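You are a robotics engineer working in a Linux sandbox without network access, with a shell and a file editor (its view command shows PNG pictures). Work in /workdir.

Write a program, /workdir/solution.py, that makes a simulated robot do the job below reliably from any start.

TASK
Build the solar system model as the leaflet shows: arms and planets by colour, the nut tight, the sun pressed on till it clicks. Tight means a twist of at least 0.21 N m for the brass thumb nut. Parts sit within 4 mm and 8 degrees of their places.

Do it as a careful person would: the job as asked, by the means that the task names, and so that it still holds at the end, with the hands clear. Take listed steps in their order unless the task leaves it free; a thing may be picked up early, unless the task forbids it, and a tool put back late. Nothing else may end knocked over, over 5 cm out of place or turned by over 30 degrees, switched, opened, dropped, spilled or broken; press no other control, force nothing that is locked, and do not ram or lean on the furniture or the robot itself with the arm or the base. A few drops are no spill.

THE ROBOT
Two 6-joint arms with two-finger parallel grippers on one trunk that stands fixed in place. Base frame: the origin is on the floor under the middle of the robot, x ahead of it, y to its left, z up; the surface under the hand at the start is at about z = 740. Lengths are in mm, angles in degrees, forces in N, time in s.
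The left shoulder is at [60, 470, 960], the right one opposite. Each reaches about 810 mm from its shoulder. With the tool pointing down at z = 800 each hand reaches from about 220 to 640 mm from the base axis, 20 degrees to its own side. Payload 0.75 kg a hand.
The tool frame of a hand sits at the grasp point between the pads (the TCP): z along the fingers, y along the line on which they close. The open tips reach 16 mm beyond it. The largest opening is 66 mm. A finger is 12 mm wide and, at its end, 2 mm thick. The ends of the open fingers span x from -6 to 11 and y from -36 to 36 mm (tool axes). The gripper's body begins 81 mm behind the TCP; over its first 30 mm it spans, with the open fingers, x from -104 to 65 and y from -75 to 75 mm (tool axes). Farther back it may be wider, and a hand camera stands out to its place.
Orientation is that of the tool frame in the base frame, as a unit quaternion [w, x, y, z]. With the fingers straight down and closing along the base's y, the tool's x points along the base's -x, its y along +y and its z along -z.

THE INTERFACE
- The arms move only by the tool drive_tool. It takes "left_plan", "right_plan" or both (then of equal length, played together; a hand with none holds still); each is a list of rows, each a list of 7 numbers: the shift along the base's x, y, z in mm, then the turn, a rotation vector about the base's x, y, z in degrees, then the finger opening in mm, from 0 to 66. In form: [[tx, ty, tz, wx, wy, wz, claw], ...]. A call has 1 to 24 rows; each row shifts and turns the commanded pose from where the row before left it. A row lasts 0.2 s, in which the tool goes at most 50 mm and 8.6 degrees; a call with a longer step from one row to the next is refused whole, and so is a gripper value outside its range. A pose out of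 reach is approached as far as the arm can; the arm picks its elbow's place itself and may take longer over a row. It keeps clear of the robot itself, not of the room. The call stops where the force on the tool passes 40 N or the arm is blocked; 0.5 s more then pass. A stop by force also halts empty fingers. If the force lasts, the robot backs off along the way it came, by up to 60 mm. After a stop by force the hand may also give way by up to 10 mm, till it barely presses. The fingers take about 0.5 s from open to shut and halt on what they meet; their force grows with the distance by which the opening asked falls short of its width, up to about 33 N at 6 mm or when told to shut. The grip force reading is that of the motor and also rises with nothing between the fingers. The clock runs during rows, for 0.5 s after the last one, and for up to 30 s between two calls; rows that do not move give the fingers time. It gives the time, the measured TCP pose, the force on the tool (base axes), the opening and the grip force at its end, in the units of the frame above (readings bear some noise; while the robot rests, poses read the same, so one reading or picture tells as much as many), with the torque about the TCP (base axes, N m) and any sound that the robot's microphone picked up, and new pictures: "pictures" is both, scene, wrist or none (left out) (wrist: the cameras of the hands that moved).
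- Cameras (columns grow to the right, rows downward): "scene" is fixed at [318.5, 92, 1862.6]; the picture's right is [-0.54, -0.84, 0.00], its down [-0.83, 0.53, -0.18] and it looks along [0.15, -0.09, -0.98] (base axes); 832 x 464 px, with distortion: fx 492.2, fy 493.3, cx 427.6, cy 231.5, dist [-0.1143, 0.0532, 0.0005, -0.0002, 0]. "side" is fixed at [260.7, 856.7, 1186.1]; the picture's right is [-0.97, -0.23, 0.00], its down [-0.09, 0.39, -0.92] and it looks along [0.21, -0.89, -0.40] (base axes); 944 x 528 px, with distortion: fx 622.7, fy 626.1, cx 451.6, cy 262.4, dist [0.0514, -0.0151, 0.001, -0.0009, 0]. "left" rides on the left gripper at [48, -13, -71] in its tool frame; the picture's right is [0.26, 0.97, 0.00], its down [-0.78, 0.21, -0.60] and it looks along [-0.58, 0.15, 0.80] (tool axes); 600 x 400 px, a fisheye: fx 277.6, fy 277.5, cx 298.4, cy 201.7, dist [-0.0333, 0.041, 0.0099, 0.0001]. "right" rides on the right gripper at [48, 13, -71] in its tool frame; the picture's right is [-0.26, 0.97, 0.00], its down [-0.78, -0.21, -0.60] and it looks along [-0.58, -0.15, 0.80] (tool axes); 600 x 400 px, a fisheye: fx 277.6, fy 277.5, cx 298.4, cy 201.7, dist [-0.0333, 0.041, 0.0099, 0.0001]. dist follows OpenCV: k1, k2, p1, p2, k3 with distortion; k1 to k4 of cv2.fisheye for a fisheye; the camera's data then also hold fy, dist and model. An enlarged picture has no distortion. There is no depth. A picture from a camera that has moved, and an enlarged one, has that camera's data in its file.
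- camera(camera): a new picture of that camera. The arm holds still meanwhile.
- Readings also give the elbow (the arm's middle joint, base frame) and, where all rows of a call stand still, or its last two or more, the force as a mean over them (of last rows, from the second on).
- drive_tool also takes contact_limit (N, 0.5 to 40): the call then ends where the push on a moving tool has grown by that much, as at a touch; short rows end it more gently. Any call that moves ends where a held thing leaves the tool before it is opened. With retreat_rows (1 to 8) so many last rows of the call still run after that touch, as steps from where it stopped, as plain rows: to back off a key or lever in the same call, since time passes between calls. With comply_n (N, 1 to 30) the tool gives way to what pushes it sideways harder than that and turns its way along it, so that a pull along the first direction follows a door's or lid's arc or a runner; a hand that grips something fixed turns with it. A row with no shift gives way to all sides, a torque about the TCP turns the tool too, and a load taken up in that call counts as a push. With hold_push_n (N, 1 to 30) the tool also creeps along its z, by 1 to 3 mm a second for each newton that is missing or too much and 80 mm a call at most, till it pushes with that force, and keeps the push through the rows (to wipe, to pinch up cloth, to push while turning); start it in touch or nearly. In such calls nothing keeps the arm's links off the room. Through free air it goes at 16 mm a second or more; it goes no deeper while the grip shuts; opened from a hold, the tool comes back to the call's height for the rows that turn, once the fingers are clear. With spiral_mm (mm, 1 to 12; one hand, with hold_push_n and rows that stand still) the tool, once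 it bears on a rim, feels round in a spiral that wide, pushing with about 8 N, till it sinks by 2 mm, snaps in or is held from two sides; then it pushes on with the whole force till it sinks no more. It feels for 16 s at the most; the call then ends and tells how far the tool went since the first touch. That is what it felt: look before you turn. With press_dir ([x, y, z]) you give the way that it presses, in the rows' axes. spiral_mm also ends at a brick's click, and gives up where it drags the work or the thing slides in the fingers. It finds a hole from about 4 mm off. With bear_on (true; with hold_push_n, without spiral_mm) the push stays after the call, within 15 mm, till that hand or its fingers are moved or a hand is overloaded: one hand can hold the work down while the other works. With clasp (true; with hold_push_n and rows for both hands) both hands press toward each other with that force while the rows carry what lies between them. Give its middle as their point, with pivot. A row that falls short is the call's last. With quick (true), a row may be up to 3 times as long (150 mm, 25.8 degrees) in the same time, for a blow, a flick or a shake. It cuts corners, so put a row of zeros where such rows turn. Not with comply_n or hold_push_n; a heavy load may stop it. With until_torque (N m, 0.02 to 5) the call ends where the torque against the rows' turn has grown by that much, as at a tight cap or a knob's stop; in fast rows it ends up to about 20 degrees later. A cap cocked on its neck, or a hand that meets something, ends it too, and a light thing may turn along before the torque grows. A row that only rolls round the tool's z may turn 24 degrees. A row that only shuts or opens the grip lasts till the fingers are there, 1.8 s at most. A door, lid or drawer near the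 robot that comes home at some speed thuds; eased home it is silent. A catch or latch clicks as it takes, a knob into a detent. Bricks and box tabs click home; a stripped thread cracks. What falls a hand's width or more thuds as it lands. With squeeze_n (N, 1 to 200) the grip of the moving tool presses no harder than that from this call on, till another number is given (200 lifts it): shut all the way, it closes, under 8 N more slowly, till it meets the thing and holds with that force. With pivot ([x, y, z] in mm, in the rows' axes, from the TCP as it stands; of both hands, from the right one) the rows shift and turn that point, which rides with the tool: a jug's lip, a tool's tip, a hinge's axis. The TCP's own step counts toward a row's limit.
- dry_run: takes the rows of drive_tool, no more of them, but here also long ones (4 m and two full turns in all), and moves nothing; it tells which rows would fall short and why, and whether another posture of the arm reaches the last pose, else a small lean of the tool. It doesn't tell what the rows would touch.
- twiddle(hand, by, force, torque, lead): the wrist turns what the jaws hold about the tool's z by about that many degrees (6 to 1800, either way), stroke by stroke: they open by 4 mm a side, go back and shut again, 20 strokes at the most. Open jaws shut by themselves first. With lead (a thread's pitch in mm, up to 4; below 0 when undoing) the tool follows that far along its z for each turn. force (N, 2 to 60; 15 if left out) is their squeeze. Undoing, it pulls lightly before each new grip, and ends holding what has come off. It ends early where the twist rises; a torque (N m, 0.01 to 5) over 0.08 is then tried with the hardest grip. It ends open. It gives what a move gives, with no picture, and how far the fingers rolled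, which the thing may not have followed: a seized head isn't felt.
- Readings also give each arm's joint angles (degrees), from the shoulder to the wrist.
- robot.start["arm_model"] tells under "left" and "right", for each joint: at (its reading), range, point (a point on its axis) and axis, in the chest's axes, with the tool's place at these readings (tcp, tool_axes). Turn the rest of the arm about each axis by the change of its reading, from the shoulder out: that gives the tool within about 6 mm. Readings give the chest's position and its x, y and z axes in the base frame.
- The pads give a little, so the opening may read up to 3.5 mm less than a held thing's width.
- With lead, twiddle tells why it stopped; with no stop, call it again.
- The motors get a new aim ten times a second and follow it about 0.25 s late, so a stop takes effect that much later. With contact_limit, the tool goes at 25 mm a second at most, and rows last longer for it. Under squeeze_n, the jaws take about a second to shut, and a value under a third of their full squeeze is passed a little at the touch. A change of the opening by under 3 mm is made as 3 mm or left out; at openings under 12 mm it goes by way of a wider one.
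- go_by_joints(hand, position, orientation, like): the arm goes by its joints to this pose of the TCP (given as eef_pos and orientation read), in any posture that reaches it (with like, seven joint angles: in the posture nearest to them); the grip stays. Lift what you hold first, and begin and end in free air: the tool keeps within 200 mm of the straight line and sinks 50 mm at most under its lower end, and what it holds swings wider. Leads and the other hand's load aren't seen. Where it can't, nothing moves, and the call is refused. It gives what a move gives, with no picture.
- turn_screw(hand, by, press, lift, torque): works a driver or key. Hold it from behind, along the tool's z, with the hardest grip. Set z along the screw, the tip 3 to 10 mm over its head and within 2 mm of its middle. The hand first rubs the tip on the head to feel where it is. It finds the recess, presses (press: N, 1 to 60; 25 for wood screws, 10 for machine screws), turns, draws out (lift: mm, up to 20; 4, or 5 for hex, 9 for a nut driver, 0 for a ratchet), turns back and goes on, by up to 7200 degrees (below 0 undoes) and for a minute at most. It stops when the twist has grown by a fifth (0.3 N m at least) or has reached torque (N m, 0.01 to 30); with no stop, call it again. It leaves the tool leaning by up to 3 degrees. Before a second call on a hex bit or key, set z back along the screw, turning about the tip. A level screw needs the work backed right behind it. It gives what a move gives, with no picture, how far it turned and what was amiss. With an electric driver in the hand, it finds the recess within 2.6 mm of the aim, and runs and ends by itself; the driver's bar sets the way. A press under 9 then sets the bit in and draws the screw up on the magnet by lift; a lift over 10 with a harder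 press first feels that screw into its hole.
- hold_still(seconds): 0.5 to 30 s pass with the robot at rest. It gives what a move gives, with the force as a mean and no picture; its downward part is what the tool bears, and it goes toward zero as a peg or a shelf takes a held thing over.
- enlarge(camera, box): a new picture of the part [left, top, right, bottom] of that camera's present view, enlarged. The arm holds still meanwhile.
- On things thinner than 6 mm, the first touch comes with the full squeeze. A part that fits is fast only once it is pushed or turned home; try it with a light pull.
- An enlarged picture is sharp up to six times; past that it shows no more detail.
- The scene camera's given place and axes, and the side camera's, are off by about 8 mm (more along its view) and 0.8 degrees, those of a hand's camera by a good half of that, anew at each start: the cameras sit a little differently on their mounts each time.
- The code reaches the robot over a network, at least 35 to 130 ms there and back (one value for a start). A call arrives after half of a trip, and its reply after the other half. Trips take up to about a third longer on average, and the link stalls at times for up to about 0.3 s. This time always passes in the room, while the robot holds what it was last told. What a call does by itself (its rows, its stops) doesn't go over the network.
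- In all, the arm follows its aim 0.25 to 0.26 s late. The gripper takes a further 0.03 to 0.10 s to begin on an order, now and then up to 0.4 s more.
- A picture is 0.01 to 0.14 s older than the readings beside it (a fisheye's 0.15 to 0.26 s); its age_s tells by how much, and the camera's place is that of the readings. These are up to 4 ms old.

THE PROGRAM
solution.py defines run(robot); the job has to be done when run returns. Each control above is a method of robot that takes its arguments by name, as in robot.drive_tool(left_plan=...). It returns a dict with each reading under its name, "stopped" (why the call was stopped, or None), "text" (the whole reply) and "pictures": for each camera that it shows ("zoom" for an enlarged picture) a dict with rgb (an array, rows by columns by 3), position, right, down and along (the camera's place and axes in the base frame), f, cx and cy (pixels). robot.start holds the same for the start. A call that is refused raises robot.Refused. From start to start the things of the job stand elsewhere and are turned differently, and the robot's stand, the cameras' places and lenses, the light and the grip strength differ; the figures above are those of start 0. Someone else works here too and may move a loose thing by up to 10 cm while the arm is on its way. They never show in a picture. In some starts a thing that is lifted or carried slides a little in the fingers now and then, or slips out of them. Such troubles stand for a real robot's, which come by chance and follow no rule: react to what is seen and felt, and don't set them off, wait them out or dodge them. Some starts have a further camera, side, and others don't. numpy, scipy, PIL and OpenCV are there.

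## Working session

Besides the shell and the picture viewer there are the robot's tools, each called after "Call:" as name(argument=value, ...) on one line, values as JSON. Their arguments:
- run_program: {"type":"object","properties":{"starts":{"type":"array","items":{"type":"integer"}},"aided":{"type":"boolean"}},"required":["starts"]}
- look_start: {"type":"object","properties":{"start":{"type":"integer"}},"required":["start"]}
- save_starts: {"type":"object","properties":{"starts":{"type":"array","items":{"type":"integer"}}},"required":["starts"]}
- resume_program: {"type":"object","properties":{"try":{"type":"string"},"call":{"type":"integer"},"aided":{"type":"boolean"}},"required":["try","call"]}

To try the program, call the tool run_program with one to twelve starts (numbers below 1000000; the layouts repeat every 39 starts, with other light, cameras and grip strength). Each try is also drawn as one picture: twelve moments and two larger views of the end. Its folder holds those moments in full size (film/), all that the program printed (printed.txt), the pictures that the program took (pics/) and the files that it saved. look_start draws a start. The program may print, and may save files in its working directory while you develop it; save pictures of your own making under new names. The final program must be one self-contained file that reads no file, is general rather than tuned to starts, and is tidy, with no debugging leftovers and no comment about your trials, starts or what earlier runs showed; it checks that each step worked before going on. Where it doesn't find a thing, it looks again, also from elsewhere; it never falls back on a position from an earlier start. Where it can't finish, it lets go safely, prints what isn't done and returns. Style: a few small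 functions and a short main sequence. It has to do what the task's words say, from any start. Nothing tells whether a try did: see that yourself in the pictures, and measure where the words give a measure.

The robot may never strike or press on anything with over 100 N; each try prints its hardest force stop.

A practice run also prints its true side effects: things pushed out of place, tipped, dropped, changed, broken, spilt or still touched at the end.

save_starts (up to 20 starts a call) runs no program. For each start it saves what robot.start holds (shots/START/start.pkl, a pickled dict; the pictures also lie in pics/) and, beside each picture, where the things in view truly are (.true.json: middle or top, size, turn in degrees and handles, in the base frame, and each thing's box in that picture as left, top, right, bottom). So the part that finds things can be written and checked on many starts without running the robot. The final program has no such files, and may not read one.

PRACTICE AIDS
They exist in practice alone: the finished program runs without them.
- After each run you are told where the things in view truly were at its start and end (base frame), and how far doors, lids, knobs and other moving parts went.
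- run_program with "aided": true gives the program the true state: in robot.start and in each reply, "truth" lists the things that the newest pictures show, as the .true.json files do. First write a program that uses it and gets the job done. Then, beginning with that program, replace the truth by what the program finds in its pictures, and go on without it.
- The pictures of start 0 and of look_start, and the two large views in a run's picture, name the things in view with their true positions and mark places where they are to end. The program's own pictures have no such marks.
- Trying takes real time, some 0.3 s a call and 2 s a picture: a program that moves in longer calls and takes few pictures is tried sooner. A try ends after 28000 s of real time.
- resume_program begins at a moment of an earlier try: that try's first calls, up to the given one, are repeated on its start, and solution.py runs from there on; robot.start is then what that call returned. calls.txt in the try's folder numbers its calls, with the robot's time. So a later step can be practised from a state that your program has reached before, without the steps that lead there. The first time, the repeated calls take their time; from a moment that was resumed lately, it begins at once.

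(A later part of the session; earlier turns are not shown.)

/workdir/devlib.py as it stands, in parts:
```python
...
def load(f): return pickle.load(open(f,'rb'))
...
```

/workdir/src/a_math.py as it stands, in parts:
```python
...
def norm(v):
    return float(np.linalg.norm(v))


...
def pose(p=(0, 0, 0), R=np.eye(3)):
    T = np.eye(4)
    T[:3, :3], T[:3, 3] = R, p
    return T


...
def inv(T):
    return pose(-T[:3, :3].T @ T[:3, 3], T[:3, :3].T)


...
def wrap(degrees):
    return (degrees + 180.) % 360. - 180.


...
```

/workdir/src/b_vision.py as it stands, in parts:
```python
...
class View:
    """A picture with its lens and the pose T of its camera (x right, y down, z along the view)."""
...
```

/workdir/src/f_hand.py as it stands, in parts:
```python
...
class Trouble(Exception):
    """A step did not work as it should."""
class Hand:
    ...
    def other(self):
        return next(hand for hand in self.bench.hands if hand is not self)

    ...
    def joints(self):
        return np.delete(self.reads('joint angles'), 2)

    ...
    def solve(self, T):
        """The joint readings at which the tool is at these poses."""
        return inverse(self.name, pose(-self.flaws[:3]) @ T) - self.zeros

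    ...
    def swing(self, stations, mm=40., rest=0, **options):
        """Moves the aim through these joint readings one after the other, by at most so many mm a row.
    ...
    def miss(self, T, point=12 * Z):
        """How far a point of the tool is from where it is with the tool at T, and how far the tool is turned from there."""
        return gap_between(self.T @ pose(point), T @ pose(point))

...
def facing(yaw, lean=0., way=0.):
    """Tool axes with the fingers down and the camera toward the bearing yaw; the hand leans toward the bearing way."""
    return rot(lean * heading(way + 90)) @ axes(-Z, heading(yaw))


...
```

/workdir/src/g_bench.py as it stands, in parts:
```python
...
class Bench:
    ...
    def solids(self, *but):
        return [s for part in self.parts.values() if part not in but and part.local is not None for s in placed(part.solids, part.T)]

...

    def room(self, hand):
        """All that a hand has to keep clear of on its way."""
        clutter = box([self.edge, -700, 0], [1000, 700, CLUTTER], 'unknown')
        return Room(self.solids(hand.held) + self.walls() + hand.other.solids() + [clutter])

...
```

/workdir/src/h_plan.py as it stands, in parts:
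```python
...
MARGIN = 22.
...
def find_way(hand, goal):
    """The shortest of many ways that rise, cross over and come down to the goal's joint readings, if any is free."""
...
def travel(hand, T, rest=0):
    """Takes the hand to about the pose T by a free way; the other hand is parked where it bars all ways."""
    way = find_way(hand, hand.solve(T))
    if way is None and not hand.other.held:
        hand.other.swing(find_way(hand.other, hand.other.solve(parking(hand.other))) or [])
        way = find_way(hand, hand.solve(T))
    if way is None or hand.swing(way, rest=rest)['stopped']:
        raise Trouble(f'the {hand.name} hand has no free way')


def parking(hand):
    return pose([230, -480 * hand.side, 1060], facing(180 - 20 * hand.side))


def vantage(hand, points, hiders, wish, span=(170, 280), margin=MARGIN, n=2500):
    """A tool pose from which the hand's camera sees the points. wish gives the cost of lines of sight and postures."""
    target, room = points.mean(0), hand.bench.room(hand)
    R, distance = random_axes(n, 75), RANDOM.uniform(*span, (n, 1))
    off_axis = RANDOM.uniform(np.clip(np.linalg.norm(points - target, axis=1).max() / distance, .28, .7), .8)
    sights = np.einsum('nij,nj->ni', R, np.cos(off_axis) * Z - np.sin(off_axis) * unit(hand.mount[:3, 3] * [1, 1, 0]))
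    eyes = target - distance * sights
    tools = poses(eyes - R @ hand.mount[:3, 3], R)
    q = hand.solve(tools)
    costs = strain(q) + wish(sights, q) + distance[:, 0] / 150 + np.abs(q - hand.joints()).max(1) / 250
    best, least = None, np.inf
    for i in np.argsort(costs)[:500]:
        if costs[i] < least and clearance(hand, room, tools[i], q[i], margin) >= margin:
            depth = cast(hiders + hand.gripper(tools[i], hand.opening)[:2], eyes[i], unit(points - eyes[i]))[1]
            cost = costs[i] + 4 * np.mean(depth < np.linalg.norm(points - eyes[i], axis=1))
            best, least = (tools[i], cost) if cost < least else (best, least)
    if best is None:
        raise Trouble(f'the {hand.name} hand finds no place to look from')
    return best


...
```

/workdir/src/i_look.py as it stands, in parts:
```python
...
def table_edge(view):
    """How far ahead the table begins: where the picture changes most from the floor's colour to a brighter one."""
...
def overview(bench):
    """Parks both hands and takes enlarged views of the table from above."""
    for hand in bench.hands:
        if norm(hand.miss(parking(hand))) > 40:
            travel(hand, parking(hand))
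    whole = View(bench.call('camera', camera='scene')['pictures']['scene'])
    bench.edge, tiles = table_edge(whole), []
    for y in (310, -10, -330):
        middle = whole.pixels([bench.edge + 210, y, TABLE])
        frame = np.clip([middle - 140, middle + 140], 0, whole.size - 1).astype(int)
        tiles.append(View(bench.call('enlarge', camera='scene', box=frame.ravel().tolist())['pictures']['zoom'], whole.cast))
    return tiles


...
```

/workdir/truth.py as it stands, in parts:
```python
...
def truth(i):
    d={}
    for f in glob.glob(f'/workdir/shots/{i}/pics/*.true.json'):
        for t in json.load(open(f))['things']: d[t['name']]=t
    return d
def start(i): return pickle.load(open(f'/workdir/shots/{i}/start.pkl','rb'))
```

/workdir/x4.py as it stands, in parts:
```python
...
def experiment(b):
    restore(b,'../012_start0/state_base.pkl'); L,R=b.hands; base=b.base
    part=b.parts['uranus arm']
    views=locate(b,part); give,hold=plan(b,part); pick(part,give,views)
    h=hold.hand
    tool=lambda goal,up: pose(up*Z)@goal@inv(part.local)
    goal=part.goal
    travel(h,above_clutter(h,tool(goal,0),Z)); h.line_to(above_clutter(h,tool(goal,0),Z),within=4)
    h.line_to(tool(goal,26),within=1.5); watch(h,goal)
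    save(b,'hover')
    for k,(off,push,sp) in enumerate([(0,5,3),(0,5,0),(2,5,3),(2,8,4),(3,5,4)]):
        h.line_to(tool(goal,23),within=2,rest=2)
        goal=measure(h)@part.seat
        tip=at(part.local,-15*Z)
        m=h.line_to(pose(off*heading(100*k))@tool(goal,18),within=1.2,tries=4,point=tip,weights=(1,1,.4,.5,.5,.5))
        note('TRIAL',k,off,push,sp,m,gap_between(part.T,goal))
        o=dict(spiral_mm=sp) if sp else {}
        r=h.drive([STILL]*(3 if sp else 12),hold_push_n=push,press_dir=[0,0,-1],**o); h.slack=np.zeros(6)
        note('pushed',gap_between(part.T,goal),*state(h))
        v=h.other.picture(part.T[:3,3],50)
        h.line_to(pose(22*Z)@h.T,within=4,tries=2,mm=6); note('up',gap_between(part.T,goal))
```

Call:
resume_program(try="012_start0", call=47)

```text
start 0: the program ran to its end; ended at 120 s after 25 calls; force stops 1, the hardest at 40 N; side effects: solar uranus arm is still touched; solar uranus arm does not stay where it was left; picture: runs/016_start0/film.png
truly, at the start (base frame, mm): solar system base middle [408.0, -4.0, 794.0], turned -12.0 degrees; mercury arm middle [385.0, 331.0, 757.0], turned 60.0 degrees; venus arm middle [600.0, 331.0, 757.0], turned 154.0 degrees; earth arm middle [323.0, 190.0, 757.0], turned 147.0 degrees; mars arm middle [507.0, 186.0, 771.0], turned -91.0 degrees; jupiter arm middle [489.0, 384.0, 758.0], turned -72.0 degrees; saturn arm middle [338.0, 341.0, 757.0], turned 114.0 degrees; uranus arm middle [584.0, 209.0, 771.0], turned -91.0 degrees; neptune arm middle [475.0, 147.0, 757.0], turned 147.0 degrees; mercury ball middle [470.0, -395.0, 767.0], turned 96.0 degrees; venus ball middle [526.0, -388.0, 770.0], turned -40.0 degrees; earth ball middle [578.0,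 -396.0, 771.0], turned 106.0 degrees; mars ball middle [449.0, -193.0, 758.0], turned 93.0 degrees; jupiter ball middle [375.0, -414.0, 781.0], turned 78.0 degrees; saturn ball middle [526.0, -305.0, 777.0], turned 160.0 degrees; uranus ball middle [440.0, -449.0, 774.0], turned -6.0 degrees
truly, at the end (base frame, mm): solar system base middle [348.0, -6.0, 794.0], turned -173.0 degrees; mercury arm middle [385.0, 331.0, 757.0], turned 60.0 degrees; venus arm middle [600.0, 331.0, 757.0], turned 154.0 degrees; earth arm middle [323.0, 190.0, 757.0], turned 147.0 degrees; mars arm middle [507.0, 186.0, 771.0], turned -91.0 degrees; jupiter arm middle [489.0, 384.0, 758.0], turned -72.0 degrees; saturn arm middle [338.0, 341.0, 757.0], turned 114.0 degrees; uranus arm middle [399.0, -83.0, 805.0], turned -60.0 degrees; neptune arm middle [475.0, 147.0, 757.0], turned 147.0 degrees; mercury ball middle [470.0, -395.0, 767.0], turned 96.0 degrees; venus ball middle [526.0, -388.0, 770.0], turned -40.0 degrees; earth ball middle [578.0, -396.0, 771.0], turned 106.0 degrees; mars ball middle [449.0, -193.0, 758.0], turned 93.0 degrees; jupiter ball middle [375.0, -414.0, 781.0], turned 78.0 degrees; saturn ball middle [526.0, -305.0, 777.0], turned 160.0 degrees; uranus ball middle [440.0, -449.0, 774.0], turned -6.0 degrees
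 line 1374, in watch
    travel(other, vantage(other, points, bench.solids(part, part.on) + hand.solids(), wish, (150, 330)), rest=3)
    ~~~~~~^^^^^^^^^^^^^^^^^^^^^^^^^^^^^^^^^^^^^^^^^^^^^^^^^^^^^^^^^^^^^^^^^^^^^^^^^^^^^^^^^^^^^^^^^^^^^^^^^^^^^^
  File "solution.py", line 1044, in travel
    raise Trouble(f'the {hand.name} hand has no free way')
<run_path>.Trouble: the right hand has no free way
```

```bash
cd /workdir && W=420 ./lg
```

```text
runs/016_start0
[38 c5 t87] locate uranus arm 2 0.64 [-0.1  0.  -0.1  0.1  0.1  0.1]
[48 c9 t98] last look 0.53 0.80 [-0.1  0.  -0.2 -0.  -0.4  0. ]
[50 c11 t101] near [ 1.   0.4  0.6  0.3 -0.3  0.4]
[53 c15 t106] gap 10.80 12 [ 1.5 -1.9  1.3 -0.5 -0.  -0. ]
[59 c18 t110] lifted 10.80
[69 c23 t118] REPLY drive_tool stopped in row 4 (left hand): the force on the tool passed its limit at 40 N (the readings are from after the stop) (hand on the other arm); the commanded pose is now the measured one stops so far: 1, the hardest at 40 N | stopped in row 4 (left hand): the force on the tool passed its limit at 40 N (the readings are from after the stop) (hand on the other arm); the commanded pose is now
[70 c24 t119] REPLY drive_tool None stops so far: 1, the hardest at 40 N
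[71 c25 t120] REPLY drive_tool None stops so far: 1, the hardest at 40 N
[71 c25 t120] Traceback (most recent call last):
  File "solution.py", line 1459, in run
    try: experiment(BENCH)
         ~~~~~~~~~~^^^^^^^
  File "solution.py", line 1470, in experiment
    h.line_to(tool(goal,26),within=1.5); watch(h,goal)
                                         ~~~~~^^^^^^^^
  File "solution.py", line 1374, in watch
    travel(other, vantage(other, points, bench.solids(part, part.on) + hand.solids(), wish, (150, 330)), rest=3)
    ~~~~~~^^^^^^^^^^^^^^^^^^^^^^^^^^^^^^^^^^^^^^^^^^^^^^^^^^^^^^^^^^^^^^^^^^^^^^^^^^^^^^^^^^^^^^^^^^^^^^^^^^^^^^
  File "solution.py", line 1044, in travel
    raise Trouble(f'the {hand.name} hand has no free way')
<run_path>.Trouble: the right hand has no free way
```

```bash
cd /workdir && ls runs/016_start0/film/ && ./py -c "
from mont import mont
import cv2,glob
f=sorted(glob.glob('runs/016_start0/film/*'))
print(cv2.imread(f[-1]).shape)
"; cat py; cat mont.py
```

```text
00_47s.png
01_54s.png
02_59s.png
03_69s.png
04_75s.png
05_80s.png
06_86s.png
07_95s.png
08_100s.png
09_114s.png
10_120s.png
11_120s.png
(400, 640, 3)
#!/bin/sh
PYTHONPATH="$PYTHONPATH:/workdir" OMP_NUM_THREADS=1 OPENBLAS_NUM_THREADS=1 exec python3 "$@"
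import sys,cv2,numpy as np
def mont(files,out,cols=3,w=600):
    ims=[]
    for f in files:
        i=cv2.imread(f) if isinstance(f,str) else f
        i=cv2.resize(i,(w,int(i.shape[0]*w/i.shape[1])),interpolation=cv2.INTER_AREA)
        if isinstance(f,str): cv2.putText(i,f.split('/')[-1][:-4],(3,14),0,.5,(0,255,0),1)
        ims.append(i)
    rows=[]
    for k in range(0,len(ims),cols):
        r=ims[k:k+cols]; h=max(i.shape[0] for i in r)
        r=[cv2.copyMakeBorder(i,0,h-i.shape[0],0,0,0) for i in r]
        r=np.hstack(r); rows.append(cv2.copyMakeBorder(r,0,0,0,cols*w-r.shape[1],0))
    cv2.imwrite(out,np.vstack(rows))
if __name__=='__main__':
    mont(sys.argv[3:],'/workdir/tmp/m.png',int(sys.argv[1]),int(sys.argv[2]))
def scat(x,y,c=None,w=300,h=200,title='',yr=None):
    im=np.full((h,w,3),255,np.uint8); x=np.asarray(x,float); y=np.asarray(y,float)
    x0,x1=x.min(),x.max()+1e-6; y0,y1=(y.min(),y.max()+1e-6) if yr is None else yr
    for i in range(len(x)):
        cv2.circle(im,(int(10+(w-20)*(x[i]-x0)/(x1-x0)),int(h-10-(h-30)*(y[i]-y0)/(y1-y0))),3,(255,0,0) if c is None or c[i]>0 else (0,0,255),-1)
    cv2.putText(im,f'{title} x {x0:.2f}..{x1:.2f} y {y0:.1f}..{y1:.1f}',(2,12),0,.42,(0,0,0),1); cv2.rectangle(im,(0,0),(w-1,h-1),(0,0,0)); return im
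```

View /workdir/runs/016_start0/film.png

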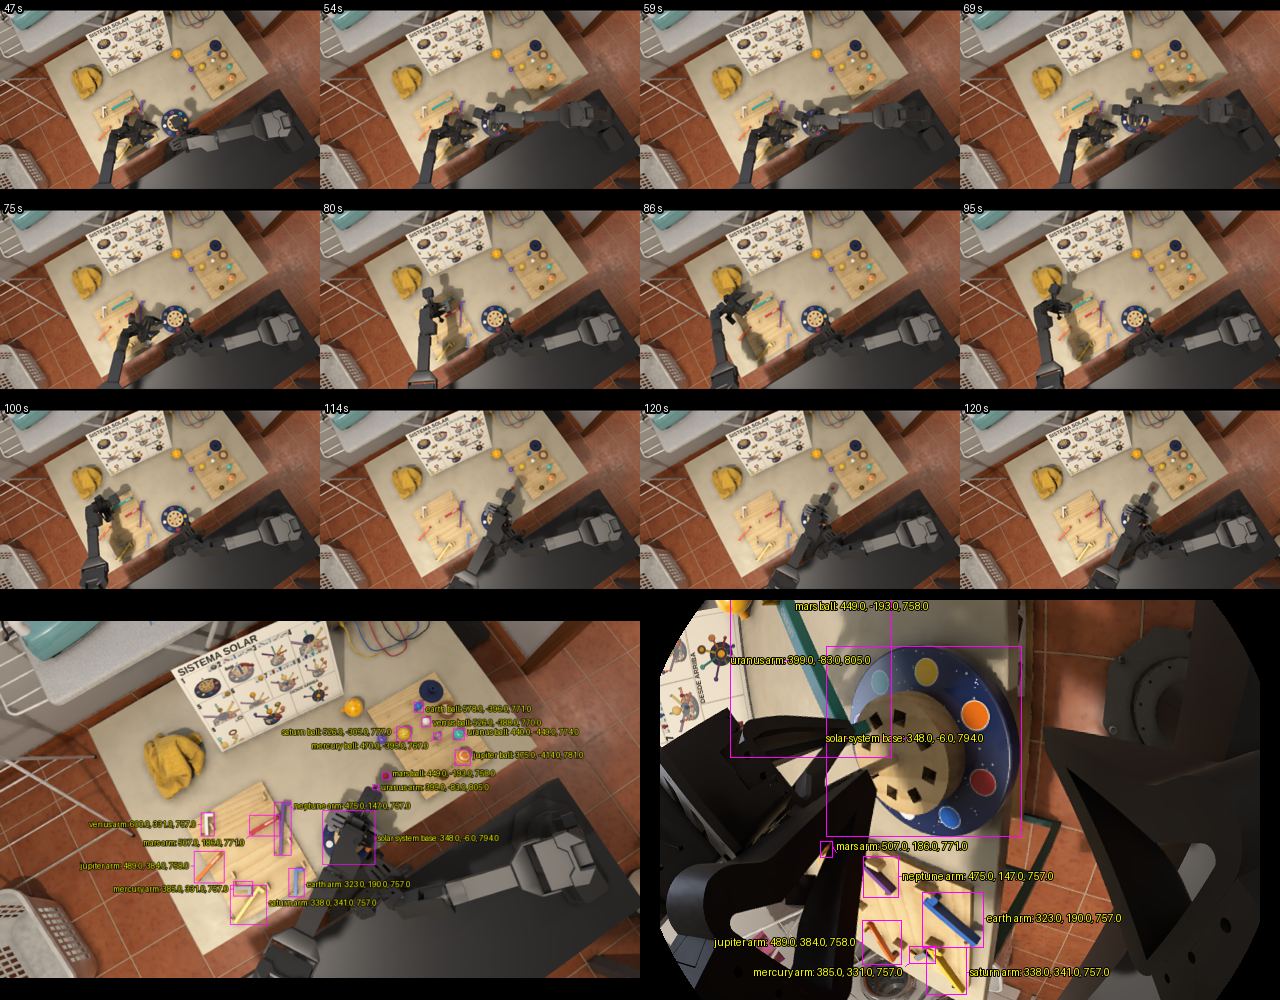

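```bash
cd /workdir && python3 - <<'EOF'
import re
p='src/h_plan.py'; s=open(p).read()
s=s.replace('''    if way is None and not hand.other.held:
        hand.other.swing(find_way(hand.other, hand.other.solve(parking(hand.other))) or [])
        way = find_way(hand, hand.solve(T))
''','''    if way is None and not hand.other.held:
        park(hand.other)
        way = find_way(hand, hand.solve(T))
''')
s=s.replace('''def parking(hand):
    return pose([230, -480 * hand.side, 1060], facing(180 - 20 * hand.side))
''','''def park(hand):
    """Takes a hand out of the other's way and out of the view from above."""
    goal = hand.solve(pose([230, -480 * hand.side, 1060], facing(180 - 20 * hand.side)))
    if np.abs(goal - hand.joints()).max() > 5:
        way = find_way(hand, goal)
        if way is None or hand.swing(way)['stopped']:
            raise Trouble(f'the {hand.name} hand cannot get out of the way')
''')
s=s.replace('''margin=MARGIN, n=2500):''','''margin=MARGIN, avoid=(), n=2500):''').replace('''points.mean(0), hand.bench.room(hand)''','''points.mean(0), hand.bench.room(hand, avoid)''')
open(p,'w').write(s)
p='src/g_bench.py'; s=open(p).read()
s=s.replace('def room(self, hand):','def room(self, hand, more=()):').replace('+ [clutter])','+ [clutter, *more])')
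open(p,'w').write(s)
p='src/i_look.py'; s=open(p).read()
s=s.replace('''        if norm(hand.miss(parking(hand))) > 40:
            travel(hand, parking(hand))
''','''        park(hand)
''')
open(p,'w').write(s)
p='src/j_skills.py'; s=open(p).read()
s=s.replace('''    travel(other, vantage(other, points, bench.solids(part, part.on) + hand.solids(), wish, (150, 330)), rest=3)''',
'''    final = goal @ inv(part.local)
    avoid = [s for back in (0, 70) for s in hand.solids(final @ pose(-back * Z), part.grasp.width + 12)]
    travel(other, vantage(other, points, bench.solids(part, part.on) + hand.solids(), wish, (150, 330), avoid=avoid), rest=3)''')
open(p,'w').write(s)
EOF
sed -i 's/    views=locate(b,part); give/    park(R); views=locate(b,part); give/' x4.py; ./mk x4.py
```

```text
(no output)
```

Call:
resume_program(try="012_start0", call=47)

```text
start 0: the program ran to its end; ended at 232 s after 77 calls; force stops 0; side effects: solar uranus arm is still touched; picture: runs/017_start0/film.png
truly, at the start (base frame, mm): solar system base middle [408.0, -4.0, 794.0], turned -12.0 degrees; mercury arm middle [385.0, 331.0, 757.0], turned 60.0 degrees; venus arm middle [600.0, 331.0, 757.0], turned 154.0 degrees; earth arm middle [323.0, 190.0, 757.0], turned 147.0 degrees; mars arm middle [507.0, 186.0, 771.0], turned -91.0 degrees; jupiter arm middle [489.0, 384.0, 758.0], turned -72.0 degrees; saturn arm middle [338.0, 341.0, 757.0], turned 114.0 degrees; uranus arm middle [584.0, 209.0, 771.0], turned -91.0 degrees; neptune arm middle [475.0, 147.0, 757.0], turned 147.0 degrees; mercury ball middle [470.0, -395.0, 767.0], turned 96.0 degrees; venus ball middle [526.0, -388.0, 770.0], turned -40.0 degrees; earth ball middle [578.0, -396.0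, 771.0], turned 106.0 degrees; mars ball middle [449.0, -193.0, 758.0], turned 93.0 degrees; jupiter ball middle [375.0, -414.0, 781.0], turned 78.0 degrees; saturn ball middle [526.0, -305.0, 777.0], turned 160.0 degrees; uranus ball middle [440.0, -449.0, 774.0], turned -6.0 degrees
truly, at the end (base frame, mm): solar system base middle [344.0, 1.0, 794.0], turned -173.0 degrees; mercury arm middle [385.0, 331.0, 757.0], turned 60.0 degrees; venus arm middle [600.0, 331.0, 757.0], turned 154.0 degrees; earth arm middle [323.0, 190.0, 757.0], turned 147.0 degrees; mars arm middle [507.0, 186.0, 771.0], turned -91.0 degrees; jupiter arm middle [489.0, 384.0, 758.0], turned -72.0 degrees; saturn arm middle [338.0, 341.0, 757.0], turned 114.0 degrees; uranus arm middle [399.0, -77.0, 795.0], turned -58.0 degrees; neptune arm middle [475.0, 147.0, 757.0], turned 147.0 degrees; mercury ball middle [470.0, -395.0, 767.0], turned 96.0 degrees; venus ball middle [526.0, -388.0, 770.0], turned -40.0 degrees; earth ball middle [578.0, -396.0, 771.0], turned 106.0 degrees; mars ball middle [449.0, -193.0, 758.0], turned 93.0 degrees; jupiter ball middle [375.0, -414.0, 781.0], turned 78.0 degrees; saturn ball middle [526.0, -305.0, 777.0], turned 160.0 degrees; uranus ball middle [440.0, -449.0, 774.0], turned -6.0 degrees
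```

```bash
cd /workdir && W=420 ./lg
```

```text
runs/017_start0
[17 c6 t93] locate uranus arm 2 0.55 [0.  0.2 0.1 0.1 0.1 0. ]
[28 c11 t107] last look 0.47 0.82 [-0.3  0.1 -0.3 -0.  -0.4  0.1]
[30 c14 t110] near [ 1.9 -0.5  1.9  0.1  0.3 -0.3]
[34 c18 t116] gap 10.80 12 [ 0.   0.1 -1.1  0.1  0.2  0.1]
[39 c21 t120] lifted 10.80
[55 c29 t135] STATE hover
[59 c32 t137] measure 0.68 [ 0.5  0.7 -0.2 -0.  -0.1  0. ] 0.39 [-0.4 -0.6  1.  -0.3  0.  -0.8]
[62 c34 t139] TRIAL 0 0 5 3 1.11 [ -0.4  -0.5 -20.3   0.   -0.   -0.1]
[69 c35 t144] REPLY drive_tool stopped in row 3 (left hand): it sank and bears again, or is held from two sides; the commanded pose is now the measured one the left tool went since the first touch: [-0.4, 0.0, -14.1] | stopped in row 3 (left hand): it sank and bears again, or is held from two sides; the commanded pose is now the measured one
[69 c35 t144] pushed [-0.6  1.  -0.4  1.1  0.4  0.1] [375.4 -35.8 799.2] [ 1.9 -3.   2.9] 10.80
[73 c38 t147] up [ -2.5   3.2 -28.4   1.4   0.8   0.1]
[77 c41 t149] measure 0.68 [ 0.4  0.7 -0.4  0.  -0.   0. ] 0.41 [-0.3  0.4  0.2  0.6  0.5 -0.1]
[79 c43 t151] TRIAL 1 0 5 0 0.61 [  0.4  -0.1 -17.1   0.2  -0.3   0.3]
[84 c44 t154] pushed [-0.2  0.5 -0.5  0.1 -0.2  0.4] [375.2 -35.8 798.8] [-3.5  4.6  8. ] 10.80
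[89 c47 t157] up [  1.3  -1.4 -20.7  -0.7  -0.8   0.1]
[97 c52 t162] measure 0.69 [ 0.6  1.3 -0.3 -0.  -0.1  0.1] 0.42 [ 0.4 -0.2 -0.4 -1.8 -1.  -0. ]
[100 c54 t164] TRIAL 2 2 5 3 1.15 [  2.7   0.  -18.5  -0.1  -0.1   0.2]
[129 c55 t183] REPLY drive_tool None the left tool went since the first touch: [-1.0, 2.0, -0.7]
[129 c55 t183] pushed [ 0.9 -1.3  0.4  1.   0.2  1.2] [373.9 -33.6 798.3] [  7.5 -12.2   5.4] 10.80
[134 c58 t186] up [ -0.1  -1.  -22.8   1.1   0.5   0.9]
[136 c60 t186] measure 0.30 [-2.4  5.4  2.1 -0.1  0.   0.1] 0.29 [-3.1  2.   3.4 -0.7  1.1  0.4]
[140 c63 t190] TRIAL 3 2 8 4 1.01 [ -0.9   0.8 -18.5   1.7  -0.1   0.2]
[154 c64 t202] REPLY drive_tool stopped in row 3 (left hand): it sank and bears again, or is held from two sides; the commanded pose is now the measured one the left tool went since the first touch: [-5.1, 4.5, -8.6] | stopped in row 3 (left hand): it sank and bears again, or is held from two sides; the commanded pose is now the measured one
[154 c64 t202] pushed [ 1.7  0.4 -6.9  3.8  1.2 -0. ] [373.  -32.3 805.1] [ 1.9 -2.8  1. ] 10.80
[158 c67 t205] up [  1.5   0.5 -32.1   3.7   1.2  -0.1]
[163 c71 t208] measure 0.15 [-1.9  5.6 -0.7  1.3  0.4  1.7] 0.14 [ 1.3 -0.1  2.5 10.4  2.7 -2.5]
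[166 c73 t210] TRIAL 4 3 5 4 1.16 [ -3.4  -1.7 -18.8  -0.2  -0.2   0. ]
[189 c74 t228] REPLY drive_tool None the left tool went since the first touch: [-0.4, -0.4, -3.1]
[189 c74 t228] pushed [ -3.8  -0.4 -15.1   0.6   0.4   1.4] [378.7 -30.2 808. ] [-3.3  3.8  6.1] 10.80
[193 c77 t232] up [ -5.6  -1.5 -36.    0.3  -0.1   1. ]
```

```bash
cd /workdir && cat truth.py | head -30; ./py - <<'EOF'
import json,glob,numpy as np
from truth import *
for s in range(39):
    t=json.load(open(glob.glob(f'shots/{s}/**/*scene*.true.json',recursive=True)[0]))
    th=t if isinstance(t,list) else t.get('things',t)
    b=[x for x in th if 'base' in x['name']]
    if s==0: print(b)
    if b: print(s,np.round(b[0]['middle'][:2]),int((b[0].get('turn',b[0].get('turned',0))-157.5+180)%360-180),end=' | ')
EOF
```

```text
import json,glob,pickle
def truth(i):
    d={}
    for f in glob.glob(f'/workdir/shots/{i}/pics/*.true.json'):
        for t in json.load(open(f))['things']: d[t['name']]=t
    return d
def start(i): return pickle.load(open(f'/workdir/shots/{i}/start.pkl','rb'))
[{'name': 'solar system base', 'centre': [408.0, -4.0, 794.0], 'size': [160.0, 160.0, 108.0], 'yaw': -12.0, 'tilt': 0, 'foot_top_z': [740.0, 848.0], 'box': [404, 224, 476, 294]}]Traceback (most recent call last):
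  File "<stdin>", line 8, in <module>
KeyError: 'middle'
```

```bash
cd /workdir && cat > tmp/e.py <<'EOF'
from devlib import *
from truth import *
for s in range(39):
    t=truth(s); b=t['solar system base']; v=View(start(s)['pictures']['scene'])
    print(s,int(table_edge(v)),[int(x) for x in b['centre'][:2]],int(wrap(b['yaw']-157.5)),end=' | ')
EOF
./py tmp/e.py; ls tmp/*.png | head -30; cat tmp/rect.py
```

```text
0 285 [408, -4] -169 | 1 291 [484, -44] -81 | 2 316 [485, -114] -156 | 3 270 [402, 4] -172 | 4 277 [567, -36] 13 | 5 274 [532, 4] 150 | 6 273 [471, -76] -178 | 7 272 [502, -17] -139 | 8 242 [369, 32] 57 | 9 230 [474, -6] 157 | 10 264 [563, 37] 20 | 11 282 [469, -48] 97 | 12 259 [549, -108] -61 | 13 234 [490, 3] -32 | 14 251 [520, 78] 97 | 15 256 [425, -33] -52 | 16 283 [555, 33] 51 | 17 280 [510, -10] -83 | 18 241 [446, -60] -174 | 19 280 [467, -69] 14 | 20 274 [546, -104] 11 | 21 220 [507, -16] 169 | 22 272 [417, -29] -175 | 23 284 [529, -30] -169 | 24 228 [441, -53] -63 | 25 228 [492, -146] -165 | 26 281 [550, -1] 96 | 27 228 [498, -31] 175 | 28 222 [450, -49] -151 | 29 271 [551, -36] -155 | 30 268 [522, -54] 42 | 31 215 [385, 41] 3 | 32 257 [445, -27] 17 | 33 215 [539, -72] 19 | 34 232 [372, 1] 139 | 35 232 [475, 80] -111 | 36 256 [437, 62] 95 | 37 227 [419, 5] 111 | 38 221 [499, -37] -104 | tmp/a.png
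tmp/b.png
tmp/m.png
tmp/m1.png
tmp/m2.png
tmp/sc0.png
tmp/sc12.png
tmp/sc18.png
tmp/sc24.png
tmp/sc30.png
tmp/sc36.png
tmp/sc6.png
tmp/sd0.png
tmp/sd12.png
tmp/sd18.png
tmp/sd24.png
tmp/sd30.png
tmp/sd36.png
tmp/sd6.png
from devlib import *
from truth import *
def rect(v,z=740,s=.42):
    xs=np.arange(950,100,-1/s); ys=np.arange(750,-750,-1/s)
    P=np.stack(np.broadcast_arrays(xs[:,None],ys[None,:],float(z)),-1)
    uv=v.pixels(P); im=(sample(v.rgb,uv)*v.inside(uv)[...,None])[...,::-1].astype(np.uint8).copy()
    for x in range(200,1000,100): cv2.line(im,(0,int((950-x)*s)),(im.shape[1],int((950-x)*s)),(0,255,0) if x==300 else (255,255,255),1) if x in(300,700) else 0
    for y in (-400,0,400): cv2.line(im,(int((750-y)*s),0),(int((750-y)*s),im.shape[0]),(255,255,255),1)
    return im
ims=[]
for i in (2,4,7,9,12,15,18,21,36,38,26,10):
    im=rect(View(start(i)['pictures']['scene'])); cv2.putText(im,str(i),(3,20),0,.7,(0,255,0),2); ims.append(im)
mont(ims,'tmp/m.png',3,600)
```

```bash
cd /workdir && sed -i 's/for i in (2,4,7,9,12,15,18,21,36,38,26,10)/for i in map(int,sys.argv[1:])/; s/np.arange(950,100,-1\/s); ys=np.arange(750,-750,-1\/s)/np.arange(800,180,-1\/s); ys=np.arange(600,-650,-1\/s)/; s/(950-x)/(800-x)/g; s/(750-y)/(600-y)/g; s/s=.42/s=.5/' tmp/rect.py && ./py tmp/rect.py 2 4 12 25 14 35 33 10 20
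```

```text
(no output)
```

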